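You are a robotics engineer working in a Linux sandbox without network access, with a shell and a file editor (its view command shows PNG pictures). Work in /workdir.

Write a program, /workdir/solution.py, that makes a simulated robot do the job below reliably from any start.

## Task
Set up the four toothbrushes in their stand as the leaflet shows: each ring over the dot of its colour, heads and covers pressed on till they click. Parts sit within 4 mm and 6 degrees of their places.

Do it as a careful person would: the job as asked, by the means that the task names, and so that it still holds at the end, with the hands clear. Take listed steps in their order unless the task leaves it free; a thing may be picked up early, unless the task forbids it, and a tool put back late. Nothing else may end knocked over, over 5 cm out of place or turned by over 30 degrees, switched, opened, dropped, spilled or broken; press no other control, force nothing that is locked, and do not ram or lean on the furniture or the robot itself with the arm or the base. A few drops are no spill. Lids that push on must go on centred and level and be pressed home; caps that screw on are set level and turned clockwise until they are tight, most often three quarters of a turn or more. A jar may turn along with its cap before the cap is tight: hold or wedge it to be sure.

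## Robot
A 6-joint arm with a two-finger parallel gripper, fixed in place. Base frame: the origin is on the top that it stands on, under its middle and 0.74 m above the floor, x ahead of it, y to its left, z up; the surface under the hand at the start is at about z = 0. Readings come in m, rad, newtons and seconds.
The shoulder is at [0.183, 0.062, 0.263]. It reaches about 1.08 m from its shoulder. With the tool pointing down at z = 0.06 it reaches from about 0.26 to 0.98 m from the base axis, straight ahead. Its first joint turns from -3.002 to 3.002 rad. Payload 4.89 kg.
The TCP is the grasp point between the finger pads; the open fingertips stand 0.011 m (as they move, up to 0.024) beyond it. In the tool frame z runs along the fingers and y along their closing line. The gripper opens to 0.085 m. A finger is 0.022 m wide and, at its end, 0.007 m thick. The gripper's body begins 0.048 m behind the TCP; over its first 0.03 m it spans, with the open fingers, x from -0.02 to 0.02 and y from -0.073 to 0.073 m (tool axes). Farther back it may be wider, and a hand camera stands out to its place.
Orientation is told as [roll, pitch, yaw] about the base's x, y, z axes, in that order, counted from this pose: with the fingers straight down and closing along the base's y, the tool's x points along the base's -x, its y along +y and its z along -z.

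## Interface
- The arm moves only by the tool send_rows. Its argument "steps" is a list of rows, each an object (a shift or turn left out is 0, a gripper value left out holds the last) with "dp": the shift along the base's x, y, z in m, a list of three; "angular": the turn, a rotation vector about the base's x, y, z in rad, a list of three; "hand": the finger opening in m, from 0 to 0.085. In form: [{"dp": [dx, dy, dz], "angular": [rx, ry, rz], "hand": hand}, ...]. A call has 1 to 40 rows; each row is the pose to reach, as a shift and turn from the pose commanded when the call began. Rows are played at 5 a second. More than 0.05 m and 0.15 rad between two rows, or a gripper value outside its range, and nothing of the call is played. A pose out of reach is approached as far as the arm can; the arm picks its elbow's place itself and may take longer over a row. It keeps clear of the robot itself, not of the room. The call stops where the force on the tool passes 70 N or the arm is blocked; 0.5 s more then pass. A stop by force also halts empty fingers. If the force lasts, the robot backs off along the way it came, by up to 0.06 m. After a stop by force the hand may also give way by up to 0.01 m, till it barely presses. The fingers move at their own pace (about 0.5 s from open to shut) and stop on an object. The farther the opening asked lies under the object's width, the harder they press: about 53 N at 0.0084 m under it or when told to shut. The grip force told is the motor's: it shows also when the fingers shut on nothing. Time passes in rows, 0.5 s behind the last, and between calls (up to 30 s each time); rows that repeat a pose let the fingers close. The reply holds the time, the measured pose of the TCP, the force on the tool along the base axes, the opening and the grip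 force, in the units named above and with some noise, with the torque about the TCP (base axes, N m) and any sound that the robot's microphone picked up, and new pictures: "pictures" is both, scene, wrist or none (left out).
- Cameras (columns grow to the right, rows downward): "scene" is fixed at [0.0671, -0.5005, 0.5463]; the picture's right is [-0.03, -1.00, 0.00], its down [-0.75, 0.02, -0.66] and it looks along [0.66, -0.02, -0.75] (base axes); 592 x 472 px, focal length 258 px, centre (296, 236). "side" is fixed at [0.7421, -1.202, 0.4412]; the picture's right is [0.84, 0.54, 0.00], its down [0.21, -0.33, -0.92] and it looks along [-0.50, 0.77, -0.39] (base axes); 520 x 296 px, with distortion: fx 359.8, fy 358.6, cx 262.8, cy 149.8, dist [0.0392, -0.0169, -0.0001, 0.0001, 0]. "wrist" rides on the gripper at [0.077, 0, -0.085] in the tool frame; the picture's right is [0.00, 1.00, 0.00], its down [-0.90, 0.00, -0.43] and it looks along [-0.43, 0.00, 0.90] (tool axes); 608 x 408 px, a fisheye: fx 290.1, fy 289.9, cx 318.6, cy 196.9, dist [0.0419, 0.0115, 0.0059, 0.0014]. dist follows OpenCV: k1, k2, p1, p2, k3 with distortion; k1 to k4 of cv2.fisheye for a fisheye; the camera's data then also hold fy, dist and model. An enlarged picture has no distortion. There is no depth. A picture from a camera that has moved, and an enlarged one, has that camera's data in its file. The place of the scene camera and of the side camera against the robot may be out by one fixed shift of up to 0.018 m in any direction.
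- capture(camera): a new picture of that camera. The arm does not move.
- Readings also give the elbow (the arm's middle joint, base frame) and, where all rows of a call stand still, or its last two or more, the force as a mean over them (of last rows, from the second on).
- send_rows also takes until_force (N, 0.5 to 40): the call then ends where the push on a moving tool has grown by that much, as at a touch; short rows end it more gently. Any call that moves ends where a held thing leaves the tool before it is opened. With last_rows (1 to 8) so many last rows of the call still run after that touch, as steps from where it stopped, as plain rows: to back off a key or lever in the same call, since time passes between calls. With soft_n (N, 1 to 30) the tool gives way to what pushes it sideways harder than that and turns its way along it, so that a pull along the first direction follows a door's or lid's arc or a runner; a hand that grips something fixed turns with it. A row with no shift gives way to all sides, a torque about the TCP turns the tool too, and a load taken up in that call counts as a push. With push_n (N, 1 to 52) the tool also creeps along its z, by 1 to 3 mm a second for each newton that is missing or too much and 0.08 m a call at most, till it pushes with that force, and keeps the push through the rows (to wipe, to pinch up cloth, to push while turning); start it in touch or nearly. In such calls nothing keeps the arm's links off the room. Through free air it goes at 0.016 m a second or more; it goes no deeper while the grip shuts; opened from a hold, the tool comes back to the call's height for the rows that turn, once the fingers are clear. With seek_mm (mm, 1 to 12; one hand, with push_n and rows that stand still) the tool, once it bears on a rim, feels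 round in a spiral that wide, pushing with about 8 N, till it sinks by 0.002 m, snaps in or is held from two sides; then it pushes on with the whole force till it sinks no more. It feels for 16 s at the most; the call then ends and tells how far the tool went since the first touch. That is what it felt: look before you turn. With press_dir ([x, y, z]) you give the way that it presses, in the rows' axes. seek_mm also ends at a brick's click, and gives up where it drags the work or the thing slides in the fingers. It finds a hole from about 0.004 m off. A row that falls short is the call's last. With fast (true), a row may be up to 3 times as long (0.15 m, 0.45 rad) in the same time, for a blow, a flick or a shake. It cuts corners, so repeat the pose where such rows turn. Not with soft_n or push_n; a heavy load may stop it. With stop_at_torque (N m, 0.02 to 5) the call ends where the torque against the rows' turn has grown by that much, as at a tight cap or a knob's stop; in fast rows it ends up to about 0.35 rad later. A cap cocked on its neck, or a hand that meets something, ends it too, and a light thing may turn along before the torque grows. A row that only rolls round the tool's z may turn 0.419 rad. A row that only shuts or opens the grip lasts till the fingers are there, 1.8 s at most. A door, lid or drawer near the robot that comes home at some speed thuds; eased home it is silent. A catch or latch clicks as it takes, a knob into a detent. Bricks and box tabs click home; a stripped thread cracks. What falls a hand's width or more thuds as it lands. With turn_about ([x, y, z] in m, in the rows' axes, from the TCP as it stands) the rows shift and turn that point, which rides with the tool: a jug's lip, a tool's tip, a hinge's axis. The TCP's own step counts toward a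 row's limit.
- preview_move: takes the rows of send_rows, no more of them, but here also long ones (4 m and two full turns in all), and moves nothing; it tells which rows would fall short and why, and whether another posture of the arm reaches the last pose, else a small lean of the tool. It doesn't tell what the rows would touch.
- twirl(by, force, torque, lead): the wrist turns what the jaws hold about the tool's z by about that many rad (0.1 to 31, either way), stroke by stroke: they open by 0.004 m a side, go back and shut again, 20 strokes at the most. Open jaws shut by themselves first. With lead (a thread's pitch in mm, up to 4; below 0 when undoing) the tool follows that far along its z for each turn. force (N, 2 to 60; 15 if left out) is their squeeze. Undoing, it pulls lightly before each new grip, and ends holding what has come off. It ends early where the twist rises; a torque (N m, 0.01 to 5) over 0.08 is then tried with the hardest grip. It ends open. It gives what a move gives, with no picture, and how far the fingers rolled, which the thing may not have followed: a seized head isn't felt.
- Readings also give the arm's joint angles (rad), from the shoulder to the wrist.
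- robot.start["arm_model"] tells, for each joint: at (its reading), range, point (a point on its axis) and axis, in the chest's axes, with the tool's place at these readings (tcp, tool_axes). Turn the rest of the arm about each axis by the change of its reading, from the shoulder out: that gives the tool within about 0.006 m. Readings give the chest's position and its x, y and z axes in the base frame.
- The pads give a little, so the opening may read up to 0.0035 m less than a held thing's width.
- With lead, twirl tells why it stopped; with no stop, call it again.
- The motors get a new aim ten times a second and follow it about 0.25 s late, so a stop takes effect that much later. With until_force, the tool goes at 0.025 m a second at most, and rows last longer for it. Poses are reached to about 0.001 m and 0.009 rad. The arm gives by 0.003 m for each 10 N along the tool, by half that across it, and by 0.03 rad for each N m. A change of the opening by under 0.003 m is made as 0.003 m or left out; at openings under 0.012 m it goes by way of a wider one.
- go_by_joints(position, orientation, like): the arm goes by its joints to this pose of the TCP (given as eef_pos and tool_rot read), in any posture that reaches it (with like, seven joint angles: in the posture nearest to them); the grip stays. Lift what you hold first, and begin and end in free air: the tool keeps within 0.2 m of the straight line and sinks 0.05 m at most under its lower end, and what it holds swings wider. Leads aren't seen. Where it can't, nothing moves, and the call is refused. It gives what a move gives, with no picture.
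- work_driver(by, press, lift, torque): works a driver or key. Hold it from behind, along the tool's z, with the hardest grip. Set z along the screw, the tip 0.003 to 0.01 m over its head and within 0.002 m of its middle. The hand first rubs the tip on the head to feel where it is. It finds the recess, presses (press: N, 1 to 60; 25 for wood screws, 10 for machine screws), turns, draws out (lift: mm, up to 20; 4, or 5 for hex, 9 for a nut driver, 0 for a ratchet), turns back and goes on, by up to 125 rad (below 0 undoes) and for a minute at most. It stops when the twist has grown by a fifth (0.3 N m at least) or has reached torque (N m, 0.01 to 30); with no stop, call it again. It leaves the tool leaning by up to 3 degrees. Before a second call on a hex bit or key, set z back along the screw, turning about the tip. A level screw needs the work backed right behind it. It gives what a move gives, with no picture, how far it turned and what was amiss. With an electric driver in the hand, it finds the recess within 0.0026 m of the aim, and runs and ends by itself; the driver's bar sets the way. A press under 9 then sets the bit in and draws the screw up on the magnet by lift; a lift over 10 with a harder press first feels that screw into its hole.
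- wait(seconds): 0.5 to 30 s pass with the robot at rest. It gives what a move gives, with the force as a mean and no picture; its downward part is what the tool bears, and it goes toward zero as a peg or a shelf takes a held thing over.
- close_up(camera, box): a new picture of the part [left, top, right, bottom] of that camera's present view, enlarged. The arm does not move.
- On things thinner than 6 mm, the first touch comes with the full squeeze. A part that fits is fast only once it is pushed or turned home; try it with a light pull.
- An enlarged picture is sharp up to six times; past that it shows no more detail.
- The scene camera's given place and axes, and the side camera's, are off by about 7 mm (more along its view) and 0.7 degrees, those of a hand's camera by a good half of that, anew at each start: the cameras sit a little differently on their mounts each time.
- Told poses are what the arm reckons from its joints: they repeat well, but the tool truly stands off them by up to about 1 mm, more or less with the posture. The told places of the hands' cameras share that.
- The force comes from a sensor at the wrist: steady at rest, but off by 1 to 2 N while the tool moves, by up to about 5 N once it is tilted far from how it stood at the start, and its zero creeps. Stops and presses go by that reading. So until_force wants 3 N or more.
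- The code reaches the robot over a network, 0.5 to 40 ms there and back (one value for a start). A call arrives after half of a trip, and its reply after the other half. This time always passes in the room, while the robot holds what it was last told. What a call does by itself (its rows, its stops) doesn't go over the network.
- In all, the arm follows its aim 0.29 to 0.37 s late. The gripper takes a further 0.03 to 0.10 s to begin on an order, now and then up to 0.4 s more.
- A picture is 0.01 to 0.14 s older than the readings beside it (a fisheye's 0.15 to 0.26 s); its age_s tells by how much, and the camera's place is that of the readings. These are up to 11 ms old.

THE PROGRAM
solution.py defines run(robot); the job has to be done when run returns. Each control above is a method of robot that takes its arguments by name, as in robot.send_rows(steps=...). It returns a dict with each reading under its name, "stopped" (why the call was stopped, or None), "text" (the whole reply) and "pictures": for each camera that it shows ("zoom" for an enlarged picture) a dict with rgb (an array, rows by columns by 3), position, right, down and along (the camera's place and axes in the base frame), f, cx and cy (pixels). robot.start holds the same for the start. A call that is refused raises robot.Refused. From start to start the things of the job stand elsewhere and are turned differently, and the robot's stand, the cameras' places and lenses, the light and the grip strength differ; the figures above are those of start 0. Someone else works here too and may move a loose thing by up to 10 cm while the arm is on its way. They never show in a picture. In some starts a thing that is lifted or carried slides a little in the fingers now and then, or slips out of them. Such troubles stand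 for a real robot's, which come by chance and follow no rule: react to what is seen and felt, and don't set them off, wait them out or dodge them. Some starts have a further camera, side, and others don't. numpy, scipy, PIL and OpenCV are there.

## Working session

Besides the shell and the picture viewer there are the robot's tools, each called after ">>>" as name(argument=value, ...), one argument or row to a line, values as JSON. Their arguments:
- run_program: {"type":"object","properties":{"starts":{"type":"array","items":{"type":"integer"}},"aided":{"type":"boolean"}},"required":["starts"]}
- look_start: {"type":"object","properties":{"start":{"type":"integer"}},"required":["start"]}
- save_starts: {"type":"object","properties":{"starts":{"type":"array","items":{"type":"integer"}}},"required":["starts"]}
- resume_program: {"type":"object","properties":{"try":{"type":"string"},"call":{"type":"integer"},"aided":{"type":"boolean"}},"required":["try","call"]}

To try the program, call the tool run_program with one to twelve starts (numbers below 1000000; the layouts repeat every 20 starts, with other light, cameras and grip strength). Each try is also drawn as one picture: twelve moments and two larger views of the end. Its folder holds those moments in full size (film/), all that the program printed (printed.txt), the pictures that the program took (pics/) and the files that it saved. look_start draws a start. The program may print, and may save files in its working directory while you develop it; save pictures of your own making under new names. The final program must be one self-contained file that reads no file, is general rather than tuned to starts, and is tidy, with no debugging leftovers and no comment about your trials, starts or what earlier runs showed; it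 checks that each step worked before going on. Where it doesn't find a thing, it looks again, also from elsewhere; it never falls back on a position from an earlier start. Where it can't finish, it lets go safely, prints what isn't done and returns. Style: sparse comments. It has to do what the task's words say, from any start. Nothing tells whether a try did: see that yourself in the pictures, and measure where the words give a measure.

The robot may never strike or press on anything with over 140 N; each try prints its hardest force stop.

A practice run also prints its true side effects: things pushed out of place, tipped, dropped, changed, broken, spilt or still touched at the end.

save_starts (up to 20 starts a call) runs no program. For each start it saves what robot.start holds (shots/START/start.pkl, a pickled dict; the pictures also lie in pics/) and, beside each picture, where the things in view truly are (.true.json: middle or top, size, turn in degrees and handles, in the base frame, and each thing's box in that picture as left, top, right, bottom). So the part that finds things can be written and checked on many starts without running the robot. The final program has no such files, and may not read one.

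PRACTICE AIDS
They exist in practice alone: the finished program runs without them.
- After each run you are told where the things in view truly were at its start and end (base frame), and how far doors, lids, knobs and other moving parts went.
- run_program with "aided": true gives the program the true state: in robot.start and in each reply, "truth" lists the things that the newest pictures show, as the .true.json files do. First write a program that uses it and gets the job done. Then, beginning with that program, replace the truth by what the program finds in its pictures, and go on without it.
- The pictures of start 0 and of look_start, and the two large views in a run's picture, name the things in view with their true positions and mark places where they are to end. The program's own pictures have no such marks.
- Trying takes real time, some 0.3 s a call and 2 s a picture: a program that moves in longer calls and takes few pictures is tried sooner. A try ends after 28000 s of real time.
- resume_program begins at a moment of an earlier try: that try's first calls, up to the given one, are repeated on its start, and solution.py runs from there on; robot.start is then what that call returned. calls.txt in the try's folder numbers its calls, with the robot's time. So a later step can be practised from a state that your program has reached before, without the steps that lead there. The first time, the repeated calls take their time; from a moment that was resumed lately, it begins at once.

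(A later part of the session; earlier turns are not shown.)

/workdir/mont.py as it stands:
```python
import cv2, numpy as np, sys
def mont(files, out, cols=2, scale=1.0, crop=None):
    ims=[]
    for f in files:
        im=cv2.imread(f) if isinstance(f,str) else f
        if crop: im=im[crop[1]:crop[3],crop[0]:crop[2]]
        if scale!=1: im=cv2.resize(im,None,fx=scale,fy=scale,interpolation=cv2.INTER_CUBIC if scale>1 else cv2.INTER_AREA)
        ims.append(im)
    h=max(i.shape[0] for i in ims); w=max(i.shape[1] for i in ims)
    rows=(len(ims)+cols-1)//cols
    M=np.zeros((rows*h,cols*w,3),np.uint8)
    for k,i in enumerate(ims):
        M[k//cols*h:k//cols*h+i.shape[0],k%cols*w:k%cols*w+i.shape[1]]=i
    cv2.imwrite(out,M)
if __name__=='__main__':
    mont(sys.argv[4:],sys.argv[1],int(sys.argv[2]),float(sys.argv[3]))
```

View /workdir/v/a.png

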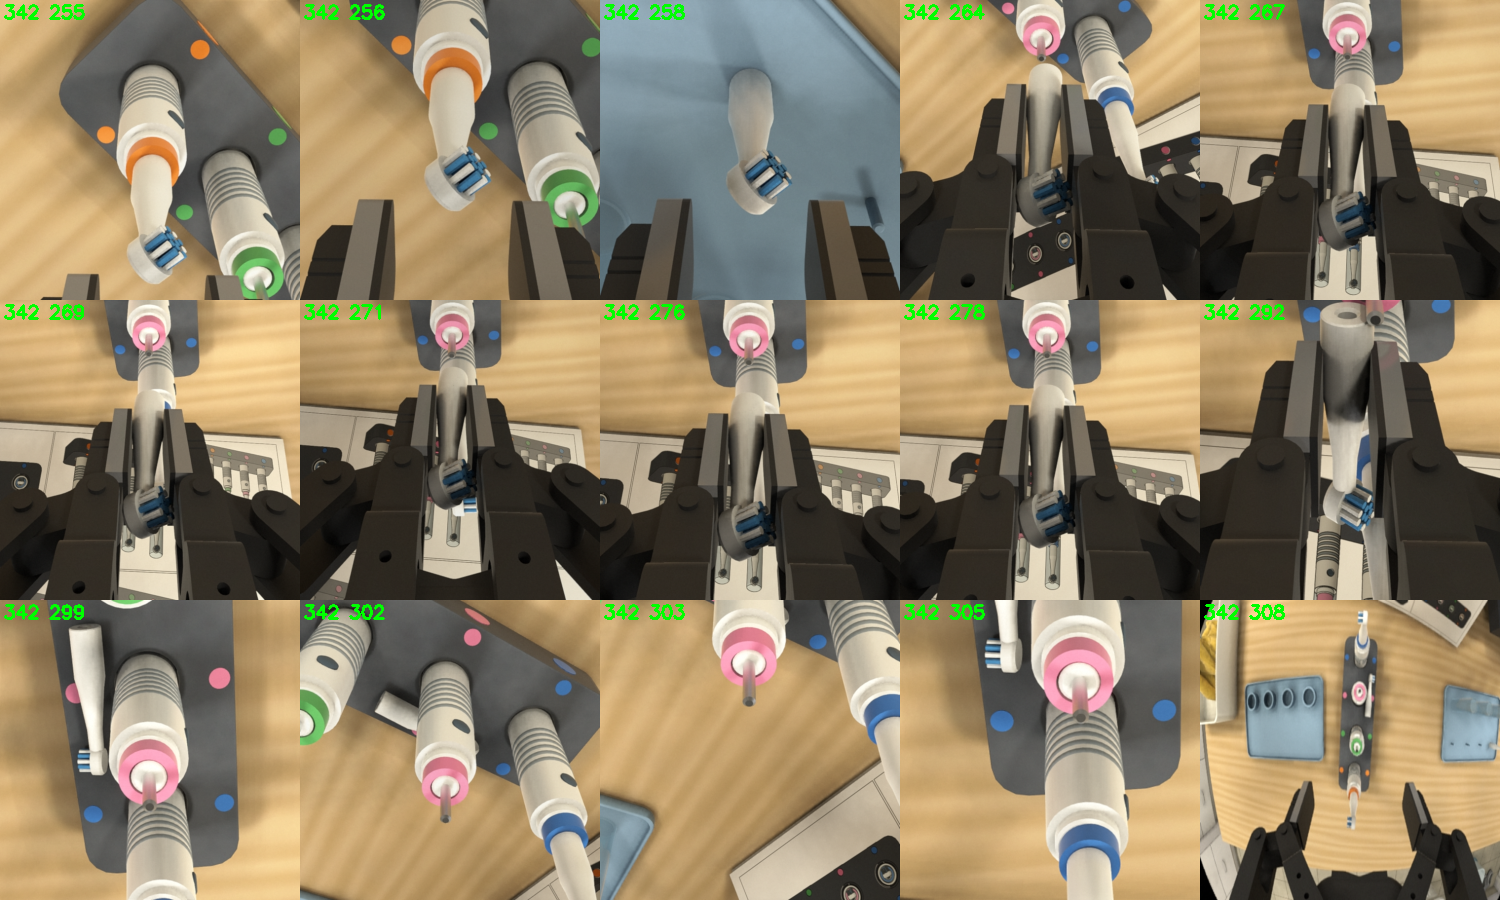

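```bash
cd /workdir && python3 build.py dbg.py && python3 -c "import solution" && echo built; cat src/d_view.py
```

```text
built


# ---------------------------------------------------------------- pictures

class View:
    """A picture with its camera; `mount` corrects the told place and axes of the camera."""

    def __init__(self, picture, mount=np.zeros(6), tool=None, opening=0.0):
        self.rgb = np.ascontiguousarray(picture['rgb'])
        self.tool, self.opening = tool, opening
        u, _, vt = np.linalg.svd(np.array([picture[k] for k in ('right', 'down', 'along')], float))
        self.told = Pose(picture['position'], (u @ vt).T)
        self.focal = np.array([picture['f'], picture.get('fy', picture['f'])])
        self.centre = np.array([picture['cx'], picture['cy']]) - 0.5
        self.model, self.dist = picture.get('model'), picture.get('dist')
        self.size = np.array(self.rgb.shape[1::-1])
        self.tone = np.sqrt(self.rgb.astype(np.float32) + 6)
        self.heed, self.slopes = np.ones(self.rgb.shape[:2], np.float32), {}
        self.remount(mount)

    def remount(self, mount):
        self.pose = self.told @ Pose(mount[3:], turn(mount[:3]))
        return self

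    def project(self, points):
        q = (np.asarray(points) - self.pose.p) @ self.pose.R
        r = np.maximum(np.hypot(q[..., 0], q[..., 1]), 1e-9)
        if self.model == 'fisheye':
            t = np.arctan2(r, q[..., 2])
            gain = t * np.polyval([*self.dist[3::-1], 1], t * t) / r
        else:
            gain = 1 / np.maximum(q[..., 2], 1e-6)
            if self.dist is not None:
                gain = gain * np.polyval([self.dist[1], self.dist[0], 1], np.minimum(r * gain, 1.2) ** 2)
        return q[..., :2] * gain[..., None] * self.focal + self.centre

    def inside(self, pixels, border=2):
        return ((pixels >= border) & (pixels <= self.size - 1 - border)).all(-1)

    def scale(self, point):
        """Pixels for each metre at that point."""
        across = unit(np.cross(point - self.pose.p, self.pose.R[:, 1])) * MM
        return np.linalg.norm(self.project(point + across) - self.project(point)) / MM

    def overlook(self, points):
        """From now on, edges within the hull of these points do not count."""
        hull = cv2.convexHull(self.project(points).round().astype(np.int32))
        cv2.fillConvexPoly(self.heed, hull, 0)
        cv2.polylines(self.heed, [hull], True, 0, 4)
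        self.slopes.clear()

    def colours(self, points):
        return sample(self.rgb, self.project(points)).astype(float)

    def behind_fingers(self, points):
        if self.tool is None:
            return np.zeros(points.shape[:-1], bool)
        w, tip = self.opening / 2, finger_tip(self.opening)
        eye = self.tool.inverse()(self.pose.p)
        ray = self.tool.inverse()(points) - eye
        ray[np.abs(ray) < 1e-9] = 1e-9
        hidden = np.zeros(points.shape[:-1], bool)
        boxes = [((-0.012, w + 0.0002, tip - 0.039), (0.012, w + 0.012, tip + 0.001)),
                 ((-0.02, w + 0.002, -0.08), (0.02, w + 0.05, tip - 0.038)),
                 ((-0.01, w + 0.002, tip - 0.04), (0.01, w + 0.022, tip - 0.012)),
                 ((-0.03, 0, -0.1), (0.03, 0.07, -0.06))]
        for (low, high), side in itertools.product(boxes, (1, -1)):
            t = (np.array([low, high])[:, None] * (1, side, 1) - eye) / ray.reshape(-1, 3)
            enter, leave = t.min(0).max(-1), t.max(0).min(-1)
            hidden |= ((enter < leave) & (enter < 1) & (leave > 0)).reshape(hidden.shape)
        return hidden


def sample(image, pixels):
    flat = pixels.reshape(-1, 2).astype(np.float32)
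    rows = np.resize(flat, (len(flat) // 1024 + 1, 1024, 2))
    out = cv2.remap(image, rows, None, cv2.INTER_LINEAR)
    return out.reshape(-1, *image.shape[2:])[:len(flat)].reshape(*pixels.shape[:-1], *image.shape[2:])


def hidden_by(shape, pose, points, eye):
    """Which of the points the shape hides from the eye."""
    if shape.clear:
        return np.zeros(len(points), bool)
    start = pose.inverse()(points)
    ray = unit(pose.inverse()(eye) - start)
    foot, axis, length, r0, r1, bore = (np.array(column) for column in zip(*shape.pieces))
    offset = start[:, None] - foot
    s, ds = (offset * axis).sum(-1), ray @ axis.T + 1e-12
    offset, across = offset - s[..., None] * axis, ray[:, None] - ds[..., None] * axis
    a, b = (across ** 2).sum(-1) + 1e-12, (offset * across).sum(-1)

    def chord(radius):
        root = np.sqrt(np.maximum(b * b - a * ((offset ** 2).sum(-1) - radius ** 2), 0))
        return (-b - root) / a, (-b + root) / a

    ends = np.array([0.05 * MM - s, length - 0.05 * MM - s]) / ds
    enter, leave = chord(np.minimum(r0, r1) - 0.05 * MM)
    enter, leave = np.maximum(np.maximum(enter, ends.min(0)), 0), np.minimum(leave, ends.max(0))
    free = chord(bore + 0.05 * MM)
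    through = (bore > 0) & (free[0] <= enter) & (leave <= free[1])
    return ((enter < leave) & ~through).any(-1)


def outline(shape, pose, view, others=()):
    """The edges that the view should show: points, their pixels, normals there and weights."""
    eye = pose.inverse()(view.pose.p)
    points, tangents, weights = [], [], []
    for centre, axis, r, weight in shape.circles:
        a = np.linspace(0, 2 * np.pi, int(np.clip(r * 5000, 8, 40)), endpoint=False)[:, None]
        u = unit(np.cross(axis, eye - centre))
        v = np.cross(axis, u)
        points.append(centre + r * (np.cos(a) * u + np.sin(a) * v))
        tangents.append(np.cos(a) * v - np.sin(a) * u)
        weights.append(np.full(len(a), weight))
    for a, b in shape.lines:
        points.append(np.linspace(a, b, 30))
        tangents.append(np.tile(unit(b - a), (30, 1)))
        weights.append(np.ones(30))
    for foot, axis, length, r0, r1, _ in shape.pieces:
        along = (eye - foot) @ axis
        towards = eye - foot - along * axis
        cosine = (r0 + (r1 - r0) * along / length) / np.linalg.norm(towards)
        if abs(cosine) > 0.9 or length < 2 * MM:
            continue
        count = int(np.clip(length / (2 * MM), 3, 22))
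        t = (np.arange(count)[:, None] + 0.5) / count
        for side in (1, -1):
            out = cosine * unit(towards) + side * np.sqrt(1 - cosine ** 2) * np.cross(axis, unit(towards))
            line = length * axis + (r1 - r0) * out
            points.append(foot + r0 * out + t * line)
            tangents.append(np.tile(unit(line), (count, 1)))
            weights.append(np.full(count, 1.5 if r0 > 1.5 * MM else 0.5))
    points, tangents, weights = pose(np.vstack(points)), np.vstack(tangents) @ pose.R.T, np.hstack(weights)
    pixels = view.project(points)
    keep = view.inside(pixels, 6) & ~view.behind_fingers(points)
    for other, place in [(shape, pose), *others]:
        keep &= ~hidden_by(other, place, points, view.pose.p)
    along = unit(view.project(points[keep] + tangents[keep] * 0.1 * MM) - pixels[keep])
    return points[keep], pixels[keep], along[:, ::-1] * (1, -1), weights[keep]


def edge_strength(view, pixels, normals, blur):
    """0 to 1: how clear an edge with that normal lies at each pixel."""
    blur = round(blur, 1)
    if blur not in view.slopes:
        smooth = cv2.GaussianBlur(view.tone, (0, 0), blur)
        gx, gy = (cv2.Sobel(smooth, cv2.CV_32F, *d, scale=blur / 8) for d in ((1, 0), (0, 1)))
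        tensor = np.dstack([(gx * gx).sum(2), (gx * gy).sum(2), (gy * gy).sum(2)])
        view.slopes[blur] = tensor * view.heed[..., None], max(6 * np.median(tensor[..., 0] + tensor[..., 2]), 0.003)
    tensor, floor = view.slopes[blur]
    xx, xy, yy = np.moveaxis(sample(tensor, pixels), -1, 0)
    nx, ny = normals[..., 0], normals[..., 1]
    energy = np.maximum(xx * nx * nx + 2 * xy * nx * ny + yy * ny * ny, 0)
    return energy / (xx + yy + floor) * energy / (xx + yy + 1e-9), energy


def best_fit(fits):
    return max(fits, key=lambda fit: fit[1])


def search(shape, poses, shifts, views, blur, others=()):
    """The pose and shift whose outline lies best on the pictures' edges, and its score."""
    best = (poses[0], 0.0)
    for pose in poses:
        scores = np.zeros(len(shifts))
        for view in views:
            points, _, normals, weights = outline(shape, pose, view, others)
            if len(points) >= 12:
                sigma = max(1.0, blur * view.scale(pose.at(shape.length / 2)))
                clarity, _ = edge_strength(view, view.project(points + shifts[:, None]), normals, sigma)
                scores += clarity @ weights / weights.sum() / len(views)
        if scores.max() > best[1]:
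            best = (pose.shifted(shifts[scores.argmax()]), scores.max())
    return best


def nearest_edges(view, pixels, normals, reach):
    """For each pixel, the way along its normal to the likeliest edge, and that edge's clarity."""
    steps = np.linspace(-2, 2, 33) * reach
    clarity, energy = edge_strength(view, pixels[:, None] + steps[:, None] * normals[:, None],
                                    normals[:, None], float(np.clip(round(reach / 3), 1, 3)))
    left, mid, right = energy[:, :-2], energy[:, 1:-1], energy[:, 2:]
    peaks = (mid > left) & (mid >= right)
    merit = peaks * clarity[:, 1:-1] * mid ** 0.25 * np.exp(-0.5 * (steps[1:-1] / reach) ** 2)
    i, k = np.arange(len(pixels)), merit.argmax(1)
    bend = np.minimum(left[i, k] - 2 * mid[i, k] + right[i, k], -1e-9)
    way = steps[k + 1] + np.clip(0.5 * (left[i, k] - right[i, k]) / bend, -1, 1) * (steps[1] - steps[0])
    return way, clarity[i, k + 1] * peaks[i, k]


def refine(shape, pose, views, spread, prior=None, frame=np.eye(3), others=()):
    """Fits the outline to the edges. `spread` is how far the pose may lie from the prior:
    three shifts and three turns along the frame's axes. Returns the pose and the share that fits."""
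    prior, share = prior or pose, 0.0
    for reach in np.array([1.0, 0.7, 0.5, 0.35, 0.25, 0.2, 0.2]) * MM:
        rows, ways, trust, counts = [], [], [], []
        for view in views:
            points, pixels, normals, weights = outline(shape, pose, view, others)
            if len(points) < 12:
                continue
            scale = view.scale(pose.at(shape.length / 2))
            way, clarity = nearest_edges(view, pixels, normals, max(reach * scale, 1.0))
            slope = np.stack([((view.project(points + 0.1 * MM * e) - pixels) * normals).sum(1)
                              for e in np.eye(3)], 1) / (0.1 * MM * scale)
            rows.append(np.hstack([slope @ frame, np.cross(points - pose.p, slope) @ frame]))
            ways.append(way / scale)
            trust.append(clarity * weights / weights.sum())
            counts.append(np.full(len(way), max(reach, 1.0 / scale)))
        if not rows:
            return pose, 0.0
        rows, ways, trust, width = np.vstack(rows), np.hstack(ways), np.hstack(trust), np.hstack(counts)
        off = np.r_[(pose.p - prior.p) @ frame, turn_of(pose.R @ prior.R.T) @ frame]
        pull, step = 1 / np.array(spread) ** 2, np.zeros(6)
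        for _ in range(4):
            fitting = trust / (1 + (2 * (ways - rows @ step) / width) ** 2) ** 2
            w = fitting * 30 / (width / 2) ** 2
            step = np.linalg.solve(rows.T * w @ rows + np.diag(pull), rows.T @ (w * ways) - pull * off)
        pose = Pose(pose.p + frame @ step[:3], turn(frame @ step[3:]) @ pose.R)
        share = (trust * (np.abs(ways - rows @ step) < width)).sum() / len(views)
    return pose, share
```

>>> run_program(
  starts=[342],
  aided=true,
)

```text
start 342: the program ran to its end; ended at 613 s after 373 calls; force stops 0; side effects: none; picture: runs/060_start342/film.png
truly, at the start (base frame, m): toothbrush stand middle [0.328, -0.578, 0.018], turned -4.0 degrees; toothbrush handle middle [0.297, -0.88, 0.078], turned 90.0 degrees; blue marker ring middle [0.393, -0.742, 0.008], turned 119.0 degrees; toothbrush handle middle [0.297, -0.82, 0.078], turned 90.0 degrees; pink marker ring middle [0.373, -0.88, 0.008], turned 90.0 degrees; toothbrush handle middle [0.297, -0.76, 0.078], turned 90.0 degrees; green marker ring middle [0.373, -0.7, 0.008], turned 90.0 degrees; toothbrush handle middle [0.297, -0.7, 0.078], turned 90.0 degrees; orange marker ring middle [0.373, -0.82, 0.008], turned 90.0 degrees; sonic brush head middle [0.374, -0.3, 0.037], turned 90.0 degrees; travel cover middle [0.297, -0.3, 0.047], turned 90.0 degrees; sonic brush head middle [0.374, -0.24, 0.037], turned 90.0 degrees; travel cover middle [0.297, -0.24, 0.047], turned 90.0 degrees; sonic brush head middle [0.374, -0.18, 0.037], turned 90.0 degrees; travel cover middle [0.297, -0.18, 0.047], turned 90.0 degrees; sonic brush head middle [0.374, -0.12, 0.037], turned 90.0 degrees
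truly, at the end (base frame, m): toothbrush stand middle [0.328, -0.578, 0.018], turned -4.0 degrees; toothbrush handle middle [0.358, -0.579, 0.082], turned -3.0 degrees; blue marker ring middle [0.238, -0.572, 0.13], turned -16.0 degrees; toothbrush handle middle [0.297, -0.576, 0.082], turned -5.0 degrees; pink marker ring middle [0.298, -0.576, 0.13], turned 15.0 degrees; toothbrush handle middle [0.419, -0.584, 0.082], turned -4.0 degrees; green marker ring middle [0.358, -0.58, 0.13], turned 6.0 degrees; toothbrush handle middle [0.238, -0.572, 0.082], turned -5.0 degrees; orange marker ring middle [0.419, -0.584, 0.13], turned -44.0 degrees; sonic brush head middle [0.238, -0.573, 0.168], turned -4.0 degrees; travel cover middle [0.238, -0.572, 0.163], turned -14.0 degrees; sonic brush head middle [0.419, -0.584, 0.168], turned -5.0 degrees; travel cover middle [0.419, -0.584, 0.163], turned -17.0 degrees; sonic brush head middle [0.297, -0.576, 0.168], turned -5.0 degrees; travel cover middle [0.297, -0.576, 0.163], turned -5.0 degrees; sonic brush head middle [0.358, -0.58, 0.168], turned -5.0 degrees
real 710 s, cpu 36 s, pictures 86
```

```bash
cd /workdir && cp solution_v7_plain.py solution.py; grep "mount" runs/060_start342/trace.txt | tail -1; awk '/install head/{p=1} /install cover/{p=0} p' runs/060_start342/trace.txt | grep "install\|see_held\|fit head\|= grip\|picture\|> face\|> enter\|  = 0.0" | cut -c1-140 | head -90; cat runs/059_start342/pics/264_zoom.json; cat dev.py; cat held.py | head -40
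```

```text
 12     mount [-0.3  0.1 -0.5] [ -2.3  -2.9 -12.8] [ 327.3 -578.    -0.9] yaw -93.8 tilt 0.0
175   > install head 0
175       = grip [ 0.   0.  32.5] [-135.    0.    0.]
178        picture 45
178        fit head [ 372.9 -299.5    4.4] yaw -0.1 tilt 0.3 share 0.71 | err [-1.2  0.4  0.1] yaw -0.1 (tilt 0)
178        fit head [ 372.9 -299.5    4.4] yaw -0.1 tilt 0.3 share 0.71 | err [-1.2  0.4  0.1] yaw -0.1 (tilt 0)
178        fit head [ 372.9 -299.5    4.4] yaw -0.1 tilt 0.3 share 0.71 | err [-1.2  0.4  0.1] yaw -0.1 (tilt 0)
182        = 0.0000
184       picture 46
184       > see_held 
184        fit head [ 236.6 -571.3  181.7] yaw -96.0 tilt 0.9 share 0.46 | err [-0.9  0.6 -0.5] yaw -2.0 (tilt 1)
184        fit head [ 236.4 -571.2  181.4] yaw -94.4 tilt 1.0 share 0.65 | err [-1.1  1.2 -0.8] yaw -0.4 (tilt 1)
184        fit head [ 236.7 -571.4  182. ] yaw -103.1 tilt 0.8 share 0.41 | err [-0.9  0.6 -0.3] yaw -9.1 (tilt 1)
184        = 0.0021
184      > enter head
188     > face head
189      picture 47
189      > see_held 
189       fit head [ 236.7 -572.4  148.6] yaw -93.8 tilt 0.4 share 0.65 | err [-1.1  0.8 -0.6] yaw 0.2 (tilt 0)
189       fit head [ 236.7 -572.4  148.6] yaw -93.8 tilt 0.4 share 0.65 | err [-1.1  0.7 -0.6] yaw 0.2 (tilt 0)
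189       fit head [ 236.7 -572.4  148.6] yaw -93.9 tilt 0.4 share 0.65 | err [-1.1  0.8 -0.6] yaw 0.1 (tilt 0)
189       = 0.0005
199       picture 48
200       picture 49
200       fit head [ 237.1 -572.4  134.8] yaw -94.2 tilt 0.8 share 0.76 | err [-0.5  0.3 -0.4] yaw -0.2 (tilt 1)
200       fit head [ 237.2 -572.4  134.8] yaw -94.2 tilt 0.8 share 0.76 | err [-0.5  0.3 -0.4] yaw -0.2 (tilt 1)
200       fit head [ 237.1 -572.4  134.8] yaw -94.2 tilt 0.8 share 0.76 | err [-0.5  0.3 -0.4] yaw -0.2 (tilt 1)
200   > install handle 3
200   > install orangering 3
200   > install head 3
200       = grip [ 0.   0.  32.5] [-135.    0.    0.]
202        picture 50
202        fit head [ 372.3 -240.     4.4] yaw -0.2 tilt 0.3 share 0.75 | err [-1.6  0.1  0.2] yaw -0.2 (tilt 0)
202        fit head [ 372.3 -240.     4.4] yaw -0.2 tilt 0.3 share 0.75 | err [-1.6  0.1  0.2] yaw -0.2 (tilt 0)
202        fit head [ 372.3 -240.     4.4] yaw -0.2 tilt 0.3 share 0.75 | err [-1.6  0.1  0.2] yaw -0.2 (tilt 0)
206        = 0.0000
208       picture 51
208       > see_held 
208        fit head [ 417.  -584.4  181.6] yaw -93.5 tilt 0.5 share 0.66 | err [-0.8  0.8 -0.6] yaw 0.5 (tilt 0)
208        fit head [ 417.  -584.4  181.7] yaw -93.3 tilt 0.5 share 0.62 | err [-0.8  0.8 -0.6] yaw 0.7 (tilt 0)
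208        fit head [ 416.9 -584.3  181.6] yaw -93.7 tilt 0.5 share 0.65 | err [-0.8  0.8 -0.6] yaw 0.3 (tilt 0)
208        = 0.0010
208      > enter head
212     > face head
213      picture 52
213      > see_held 
213       fit head [ 417.9 -583.5  148.5] yaw -94.5 tilt 0.8 share 0.63 | err [-0.9  1.1 -0.7] yaw -0.5 (tilt 1)
213       fit head [ 417.9 -583.5  148.5] yaw -94.4 tilt 0.8 share 0.63 | err [-0.9  1.1 -0.7] yaw -0.4 (tilt 1)
213       fit head [ 417.9 -583.5  148.5] yaw -94.5 tilt 0.8 share 0.63 | err [-0.9  1.1 -0.7] yaw -0.5 (tilt 1)
213       = 0.0005
222       picture 53
223       picture 54
223       fit head [ 418.2 -583.8  134.6] yaw -94.4 tilt 0.5 share 0.76 | err [-0.8 -0.1 -0.7] yaw -0.4 (tilt 0)
223       fit head [ 418.2 -583.8  134.6] yaw -94.4 tilt 0.5 share 0.76 | err [-0.8 -0.1 -0.7] yaw -0.4 (tilt 0)
223       fit head [ 418.2 -583.8  134.6] yaw -94.4 tilt 0.5 share 0.76 | err [-0.8 -0.1 -0.7] yaw -0.4 (tilt 0)
223   > install handle 1
223   > install pinkring 1
223   > install head 1
223       = grip [ 0.   0.  32.5] [-135.    0.    0.]
225        picture 55
225        fit head [ 372.7 -179.3    4.4] yaw -0.1 tilt 0.3 share 0.72 | err [-1.3  0.6  0.1] yaw -0.1 (tilt 0)
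225        fit head [ 372.7 -179.3    4.4] yaw -0.1 tilt 0.3 share 0.72 | err [-1.3  0.6  0.1] yaw -0.1 (tilt 0)
225        fit head [ 372.7 -179.3    4.4] yaw -0.1 tilt 0.3 share 0.72 | err [-1.3  0.6  0.1] yaw -0.1 (tilt 0)
229        = 0.0000
231       picture 56
231       > see_held 
231        fit head [ 297.1 -575.8  181.6] yaw -98.7 tilt 0.6 share 0.46 | err [ 0.4 -0.  -0.6] yaw -2.7 (tilt 0)
231        fit head [ 297.  -575.7  181.4] yaw -94.6 tilt 0.4 share 0.58 | err [ 0.2  0.3 -0.9] yaw 1.4 (tilt 0)
231        fit head [ 297.1 -575.8  181.5] yaw -99.2 tilt 0.5 share 0.46 | err [ 0.3  0.  -0.7] yaw -3.2 (tilt 0)
231        = 0.0014
231      > enter head
235     > face head
236      picture 57
236      > see_held 
236       fit head [ 296.9 -575.8  149. ] yaw -94.5 tilt 0.7 share 0.68 | err [-0.4  0.4 -0.3] yaw 0.5 (tilt 1)
236       fit head [ 297.  -575.8  149. ] yaw -94.5 tilt 0.6 share 0.67 | err [-0.4  0.4 -0.2] yaw 0.5 (tilt 1)
236       fit head [ 296.9 -575.8  149. ] yaw -94.6 tilt 0.7 share 0.67 | err [-0.4  0.4 -0.3] yaw 0.4 (tilt 1)
236       = 0.0009
245       picture 58
246       picture 59
246       fit head [ 297.5 -575.9  134.8] yaw -95.0 tilt 0.4 share 0.76 | err [-0.7  0.9 -0.5] yaw 0.0 (tilt 1)
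246       fit head [ 297.5 -575.9  134.8] yaw -95.0 tilt 0.4 share 0.76 | err [-0.7  0.9 -0.5] yaw 0.0 (tilt 1)
246       fit head [ 297.5 -575.9  134.8] yaw -95.0 tilt 0.4 share 0.76 | err [-0.7  0.9 -0.5] yaw 0.0 (tilt 1)
246   > install handle 2
246   > install greenring 2
246   > install head 2
246       = grip [ 0.   0.  32.5] [-135.    0.    0.]
248        picture 60
248        fit head [ 371.6 -118.8    4.4] yaw 0.2 tilt 0.3 share 0.74 | err [-1.2  0.3  0.1] yaw 0.2 (tilt 0)
248        fit head [ 371.6 -118.9    4.4] yaw 0.2 tilt 0.3 share 0.74 | err [-1.3  0.3  0.1] yaw 0.2 (tilt 0)
248        fit head [ 371.6 -118.8    4.4] yaw 0.2 tilt 0.3 share 0.74 | err [-1.2  0.3  0.1] yaw 0.2 (tilt 0)
{"position": [0.347, -0.6324, 0.2972], "right": [-0.753, -0.658, 0.0118], "down": [-0.5923, 0.6854, 0.4236], "along": [-0.2868, 0.312, -0.9058], "f": 789.4, "cx": 282.3, "cy": 74.2, "age_s": 0.214}import glob,pickle
from mont import mont
exec(''.join(open(f).read() for f in sorted(glob.glob('/workdir/src/[a-h]_*.py'))))
np.set_printoptions(precision=2,suppress=True,linewidth=200)
def overlay(view,items,crop=None,zoom=1.5,gamma=0.7):
    im=(255*(view.rgb[...,::-1]/255.)**gamma).astype(np.uint8); o=np.zeros(2)
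    if crop:
        uv=np.vstack([outline(s,p,view)[1] for s,p in items]); c=(uv.min(0)+uv.max(0))/2; h=(uv.max(0)-uv.min(0)).max()/2+12
        o=c-h; zoom=crop/(2*h)
        im=cv2.warpAffine(im,np.array([[zoom,0,-o[0]*zoom],[0,zoom,-o[1]*zoom]]),(crop,crop),flags=cv2.INTER_CUBIC)
    else: im=cv2.warpAffine(im,np.array([[zoom,0,0],[0,zoom,0.]]),(int(view.size[0]*zoom),int(view.size[1]*zoom)),flags=cv2.INTER_CUBIC)
    for s,p in items:
        for uv in outline(s,p,view,[i for i in items if i[1] is not p])[1]:
            cv2.circle(im,tuple(np.round((uv-o)*zoom*16).astype(int).tolist()),16,(0,0,255),-1,cv2.LINE_AA,4)
    return im
def show(p): return '%s yaw %.1f tilt %.2f'%(p.p*1000,p.yaw/DEG,p.tilt/DEG)
MOUNT0=np.r_[np.radians([0.02,0.73,0.43]),np.array([-1.9,2.3,-3.27])/1000]
def old(run,i,w=0.085):
    l=pickle.load(open(f'/workdir/runs/{run}/log.pkl','rb'))[i]
    return View(l['pic'],MOUNT0,Pose(l['p'],l['R']),w)
ALL={**SHAPES,'stand':STAND,'tray':TRAY,'stem':STEM,'tube':TUBE,'leaflet':LEAFLET}
def load(run):
    L=pickle.load(open(glob.glob(f'/workdir/runs/{run}*/log.pkl')[0],'rb'))
    return L
def view_of(l,mount=None):
    pic=dict(l['pic'],rgb=cv2.imdecode(np.frombuffer(l['png'],np.uint8),1)[...,::-1])
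    if l['camera']!='wrist': return View(pic)
    return View(pic,l['mount'] if mount is None else mount,Pose(*l['tool']),l['width'])
def sheet(run,ids,cols=3,size=608,marks=True,out='/workdir/v/a.png',crop=False):
    L=load(run); ims=[]
    for i in ids:
        v=view_of(L[i]); items=[(ALL[n],Pose(p,R)) for n,p,R,q in L[i]['fits']] if marks else []
        im=overlay(v,items,size if crop and items else None,zoom=size/608); cv2.putText(im,str(i),(3,20),0,0.7,(0,255,0),2); ims.append(im)
    mont(ims,out,cols)
from dev import *
import sys,time,types
def replay(run,ids=None,name=None):
    L=load(run)
    for i,l in enumerate(L):
        if not l['held'] or (ids and i not in ids) or (name and l['held'][0]!=name): continue
        v=view_of(l); j=Job.__new__(Job); j.arm=types.SimpleNamespace(tool=v.tool); j.held=Part(l['held'][0],None); j.in_hand=Pose(*l['held'][1:])
        t=time.time(); shares=[]
        g=globals(); old=g['refine']
        def r(*a,**k): o=old(*a,**k); shares.append(round(o[1],2)); return o
        import dev; dev.refine=r; m=j.see_held(v); dev.refine=old
        pose=v.tool@j.in_hand; mid=pose.at(j.held.shape.length/2); T=[x for x in l['truth'] or [] if j.held.name in x['name']]
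        e=''
        if T: x=min(T,key=lambda x:np.linalg.norm(x['centre']-mid)); e='err %s yaw %.1f tilt %s/%.1f'%((mid-x['centre'])*1000,wrap(pose.yaw+np.pi/2-x['yaw']*DEG)/DEG,x['tilt'],pose.tilt/DEG)
        print(i,j.held.name,'moved %.1f'%(m*1000),[float(s) for s in shares],e,'%.1fs'%(time.time()-t))
if __name__=='__main__': replay(sys.argv[1],name=sys.argv[2] if sys.argv[2:] else None)
```

```bash
cd /workdir && md5sum solution.py solution_v7_plain.py && wc -l solution.py src/*.py && ls
```

```text
3f66389e34153d57d52ba5757a335eeb  solution.py
3f66389e34153d57d52ba5757a335eeb  solution_v7_plain.py
  1947 solution.py
    15 src/a_head.py
    87 src/b_geom.py
   120 src/c_shapes.py
   221 src/d_view.py
    57 src/e_room.py
   171 src/f_arm.py
   171 src/g_find.py
  1105 src/h_job.py
  3894 total
aided.py
base.py
be.py
bt.py
bt2.py
bt3.py
bt4.py
bt5.py
bt6.py
build.py
cal.py
ct.py
ct2.py
cv1.py
d1.py
d2.py
d3.py
d4.py
dbg.py
dev.py
dims.py
dt.py
dt2.py
dt3.py
e1.py
e2.py
e3.py
e4.py
ed.py
ends.py
ev.sh
geo.py
go.sh
gs.py
he.py
held.py
hy.py
hy2.py
lf.py
lf2.py
lf3.py
lp.py
lt.py
lt2.py
mc.py
mc2.py
mont.py
pics
pk.py
plan.py
prof.py
pv.py
rt.py
runs
sh.py
shots
sl.py
solution.py
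solution_v4_plain.py
solution_v5_plain.py
solution_v6_plain.py
solution_v7_plain.py
sp.py
src
src_v1
src_v2
src_v3
src_v4
src_v5
src_v6
src_v7
src_v7a
start0
summ.py
t1.py
t10.py
t11.py
t12.py
t2.py
t3.py
t4.py
t5.py
t6.py
t7.py
t8.py
t9.py
tab.py
tl.py
tr.sh
trace.txt
tv.py
unused.py
v
vis.py
x1.py
x2.py
x_cfg.py
x_dist.py
x_drop.py
x_hand.py
x_prev.py
x_quick.py
x_survey.py
x_two.py
```

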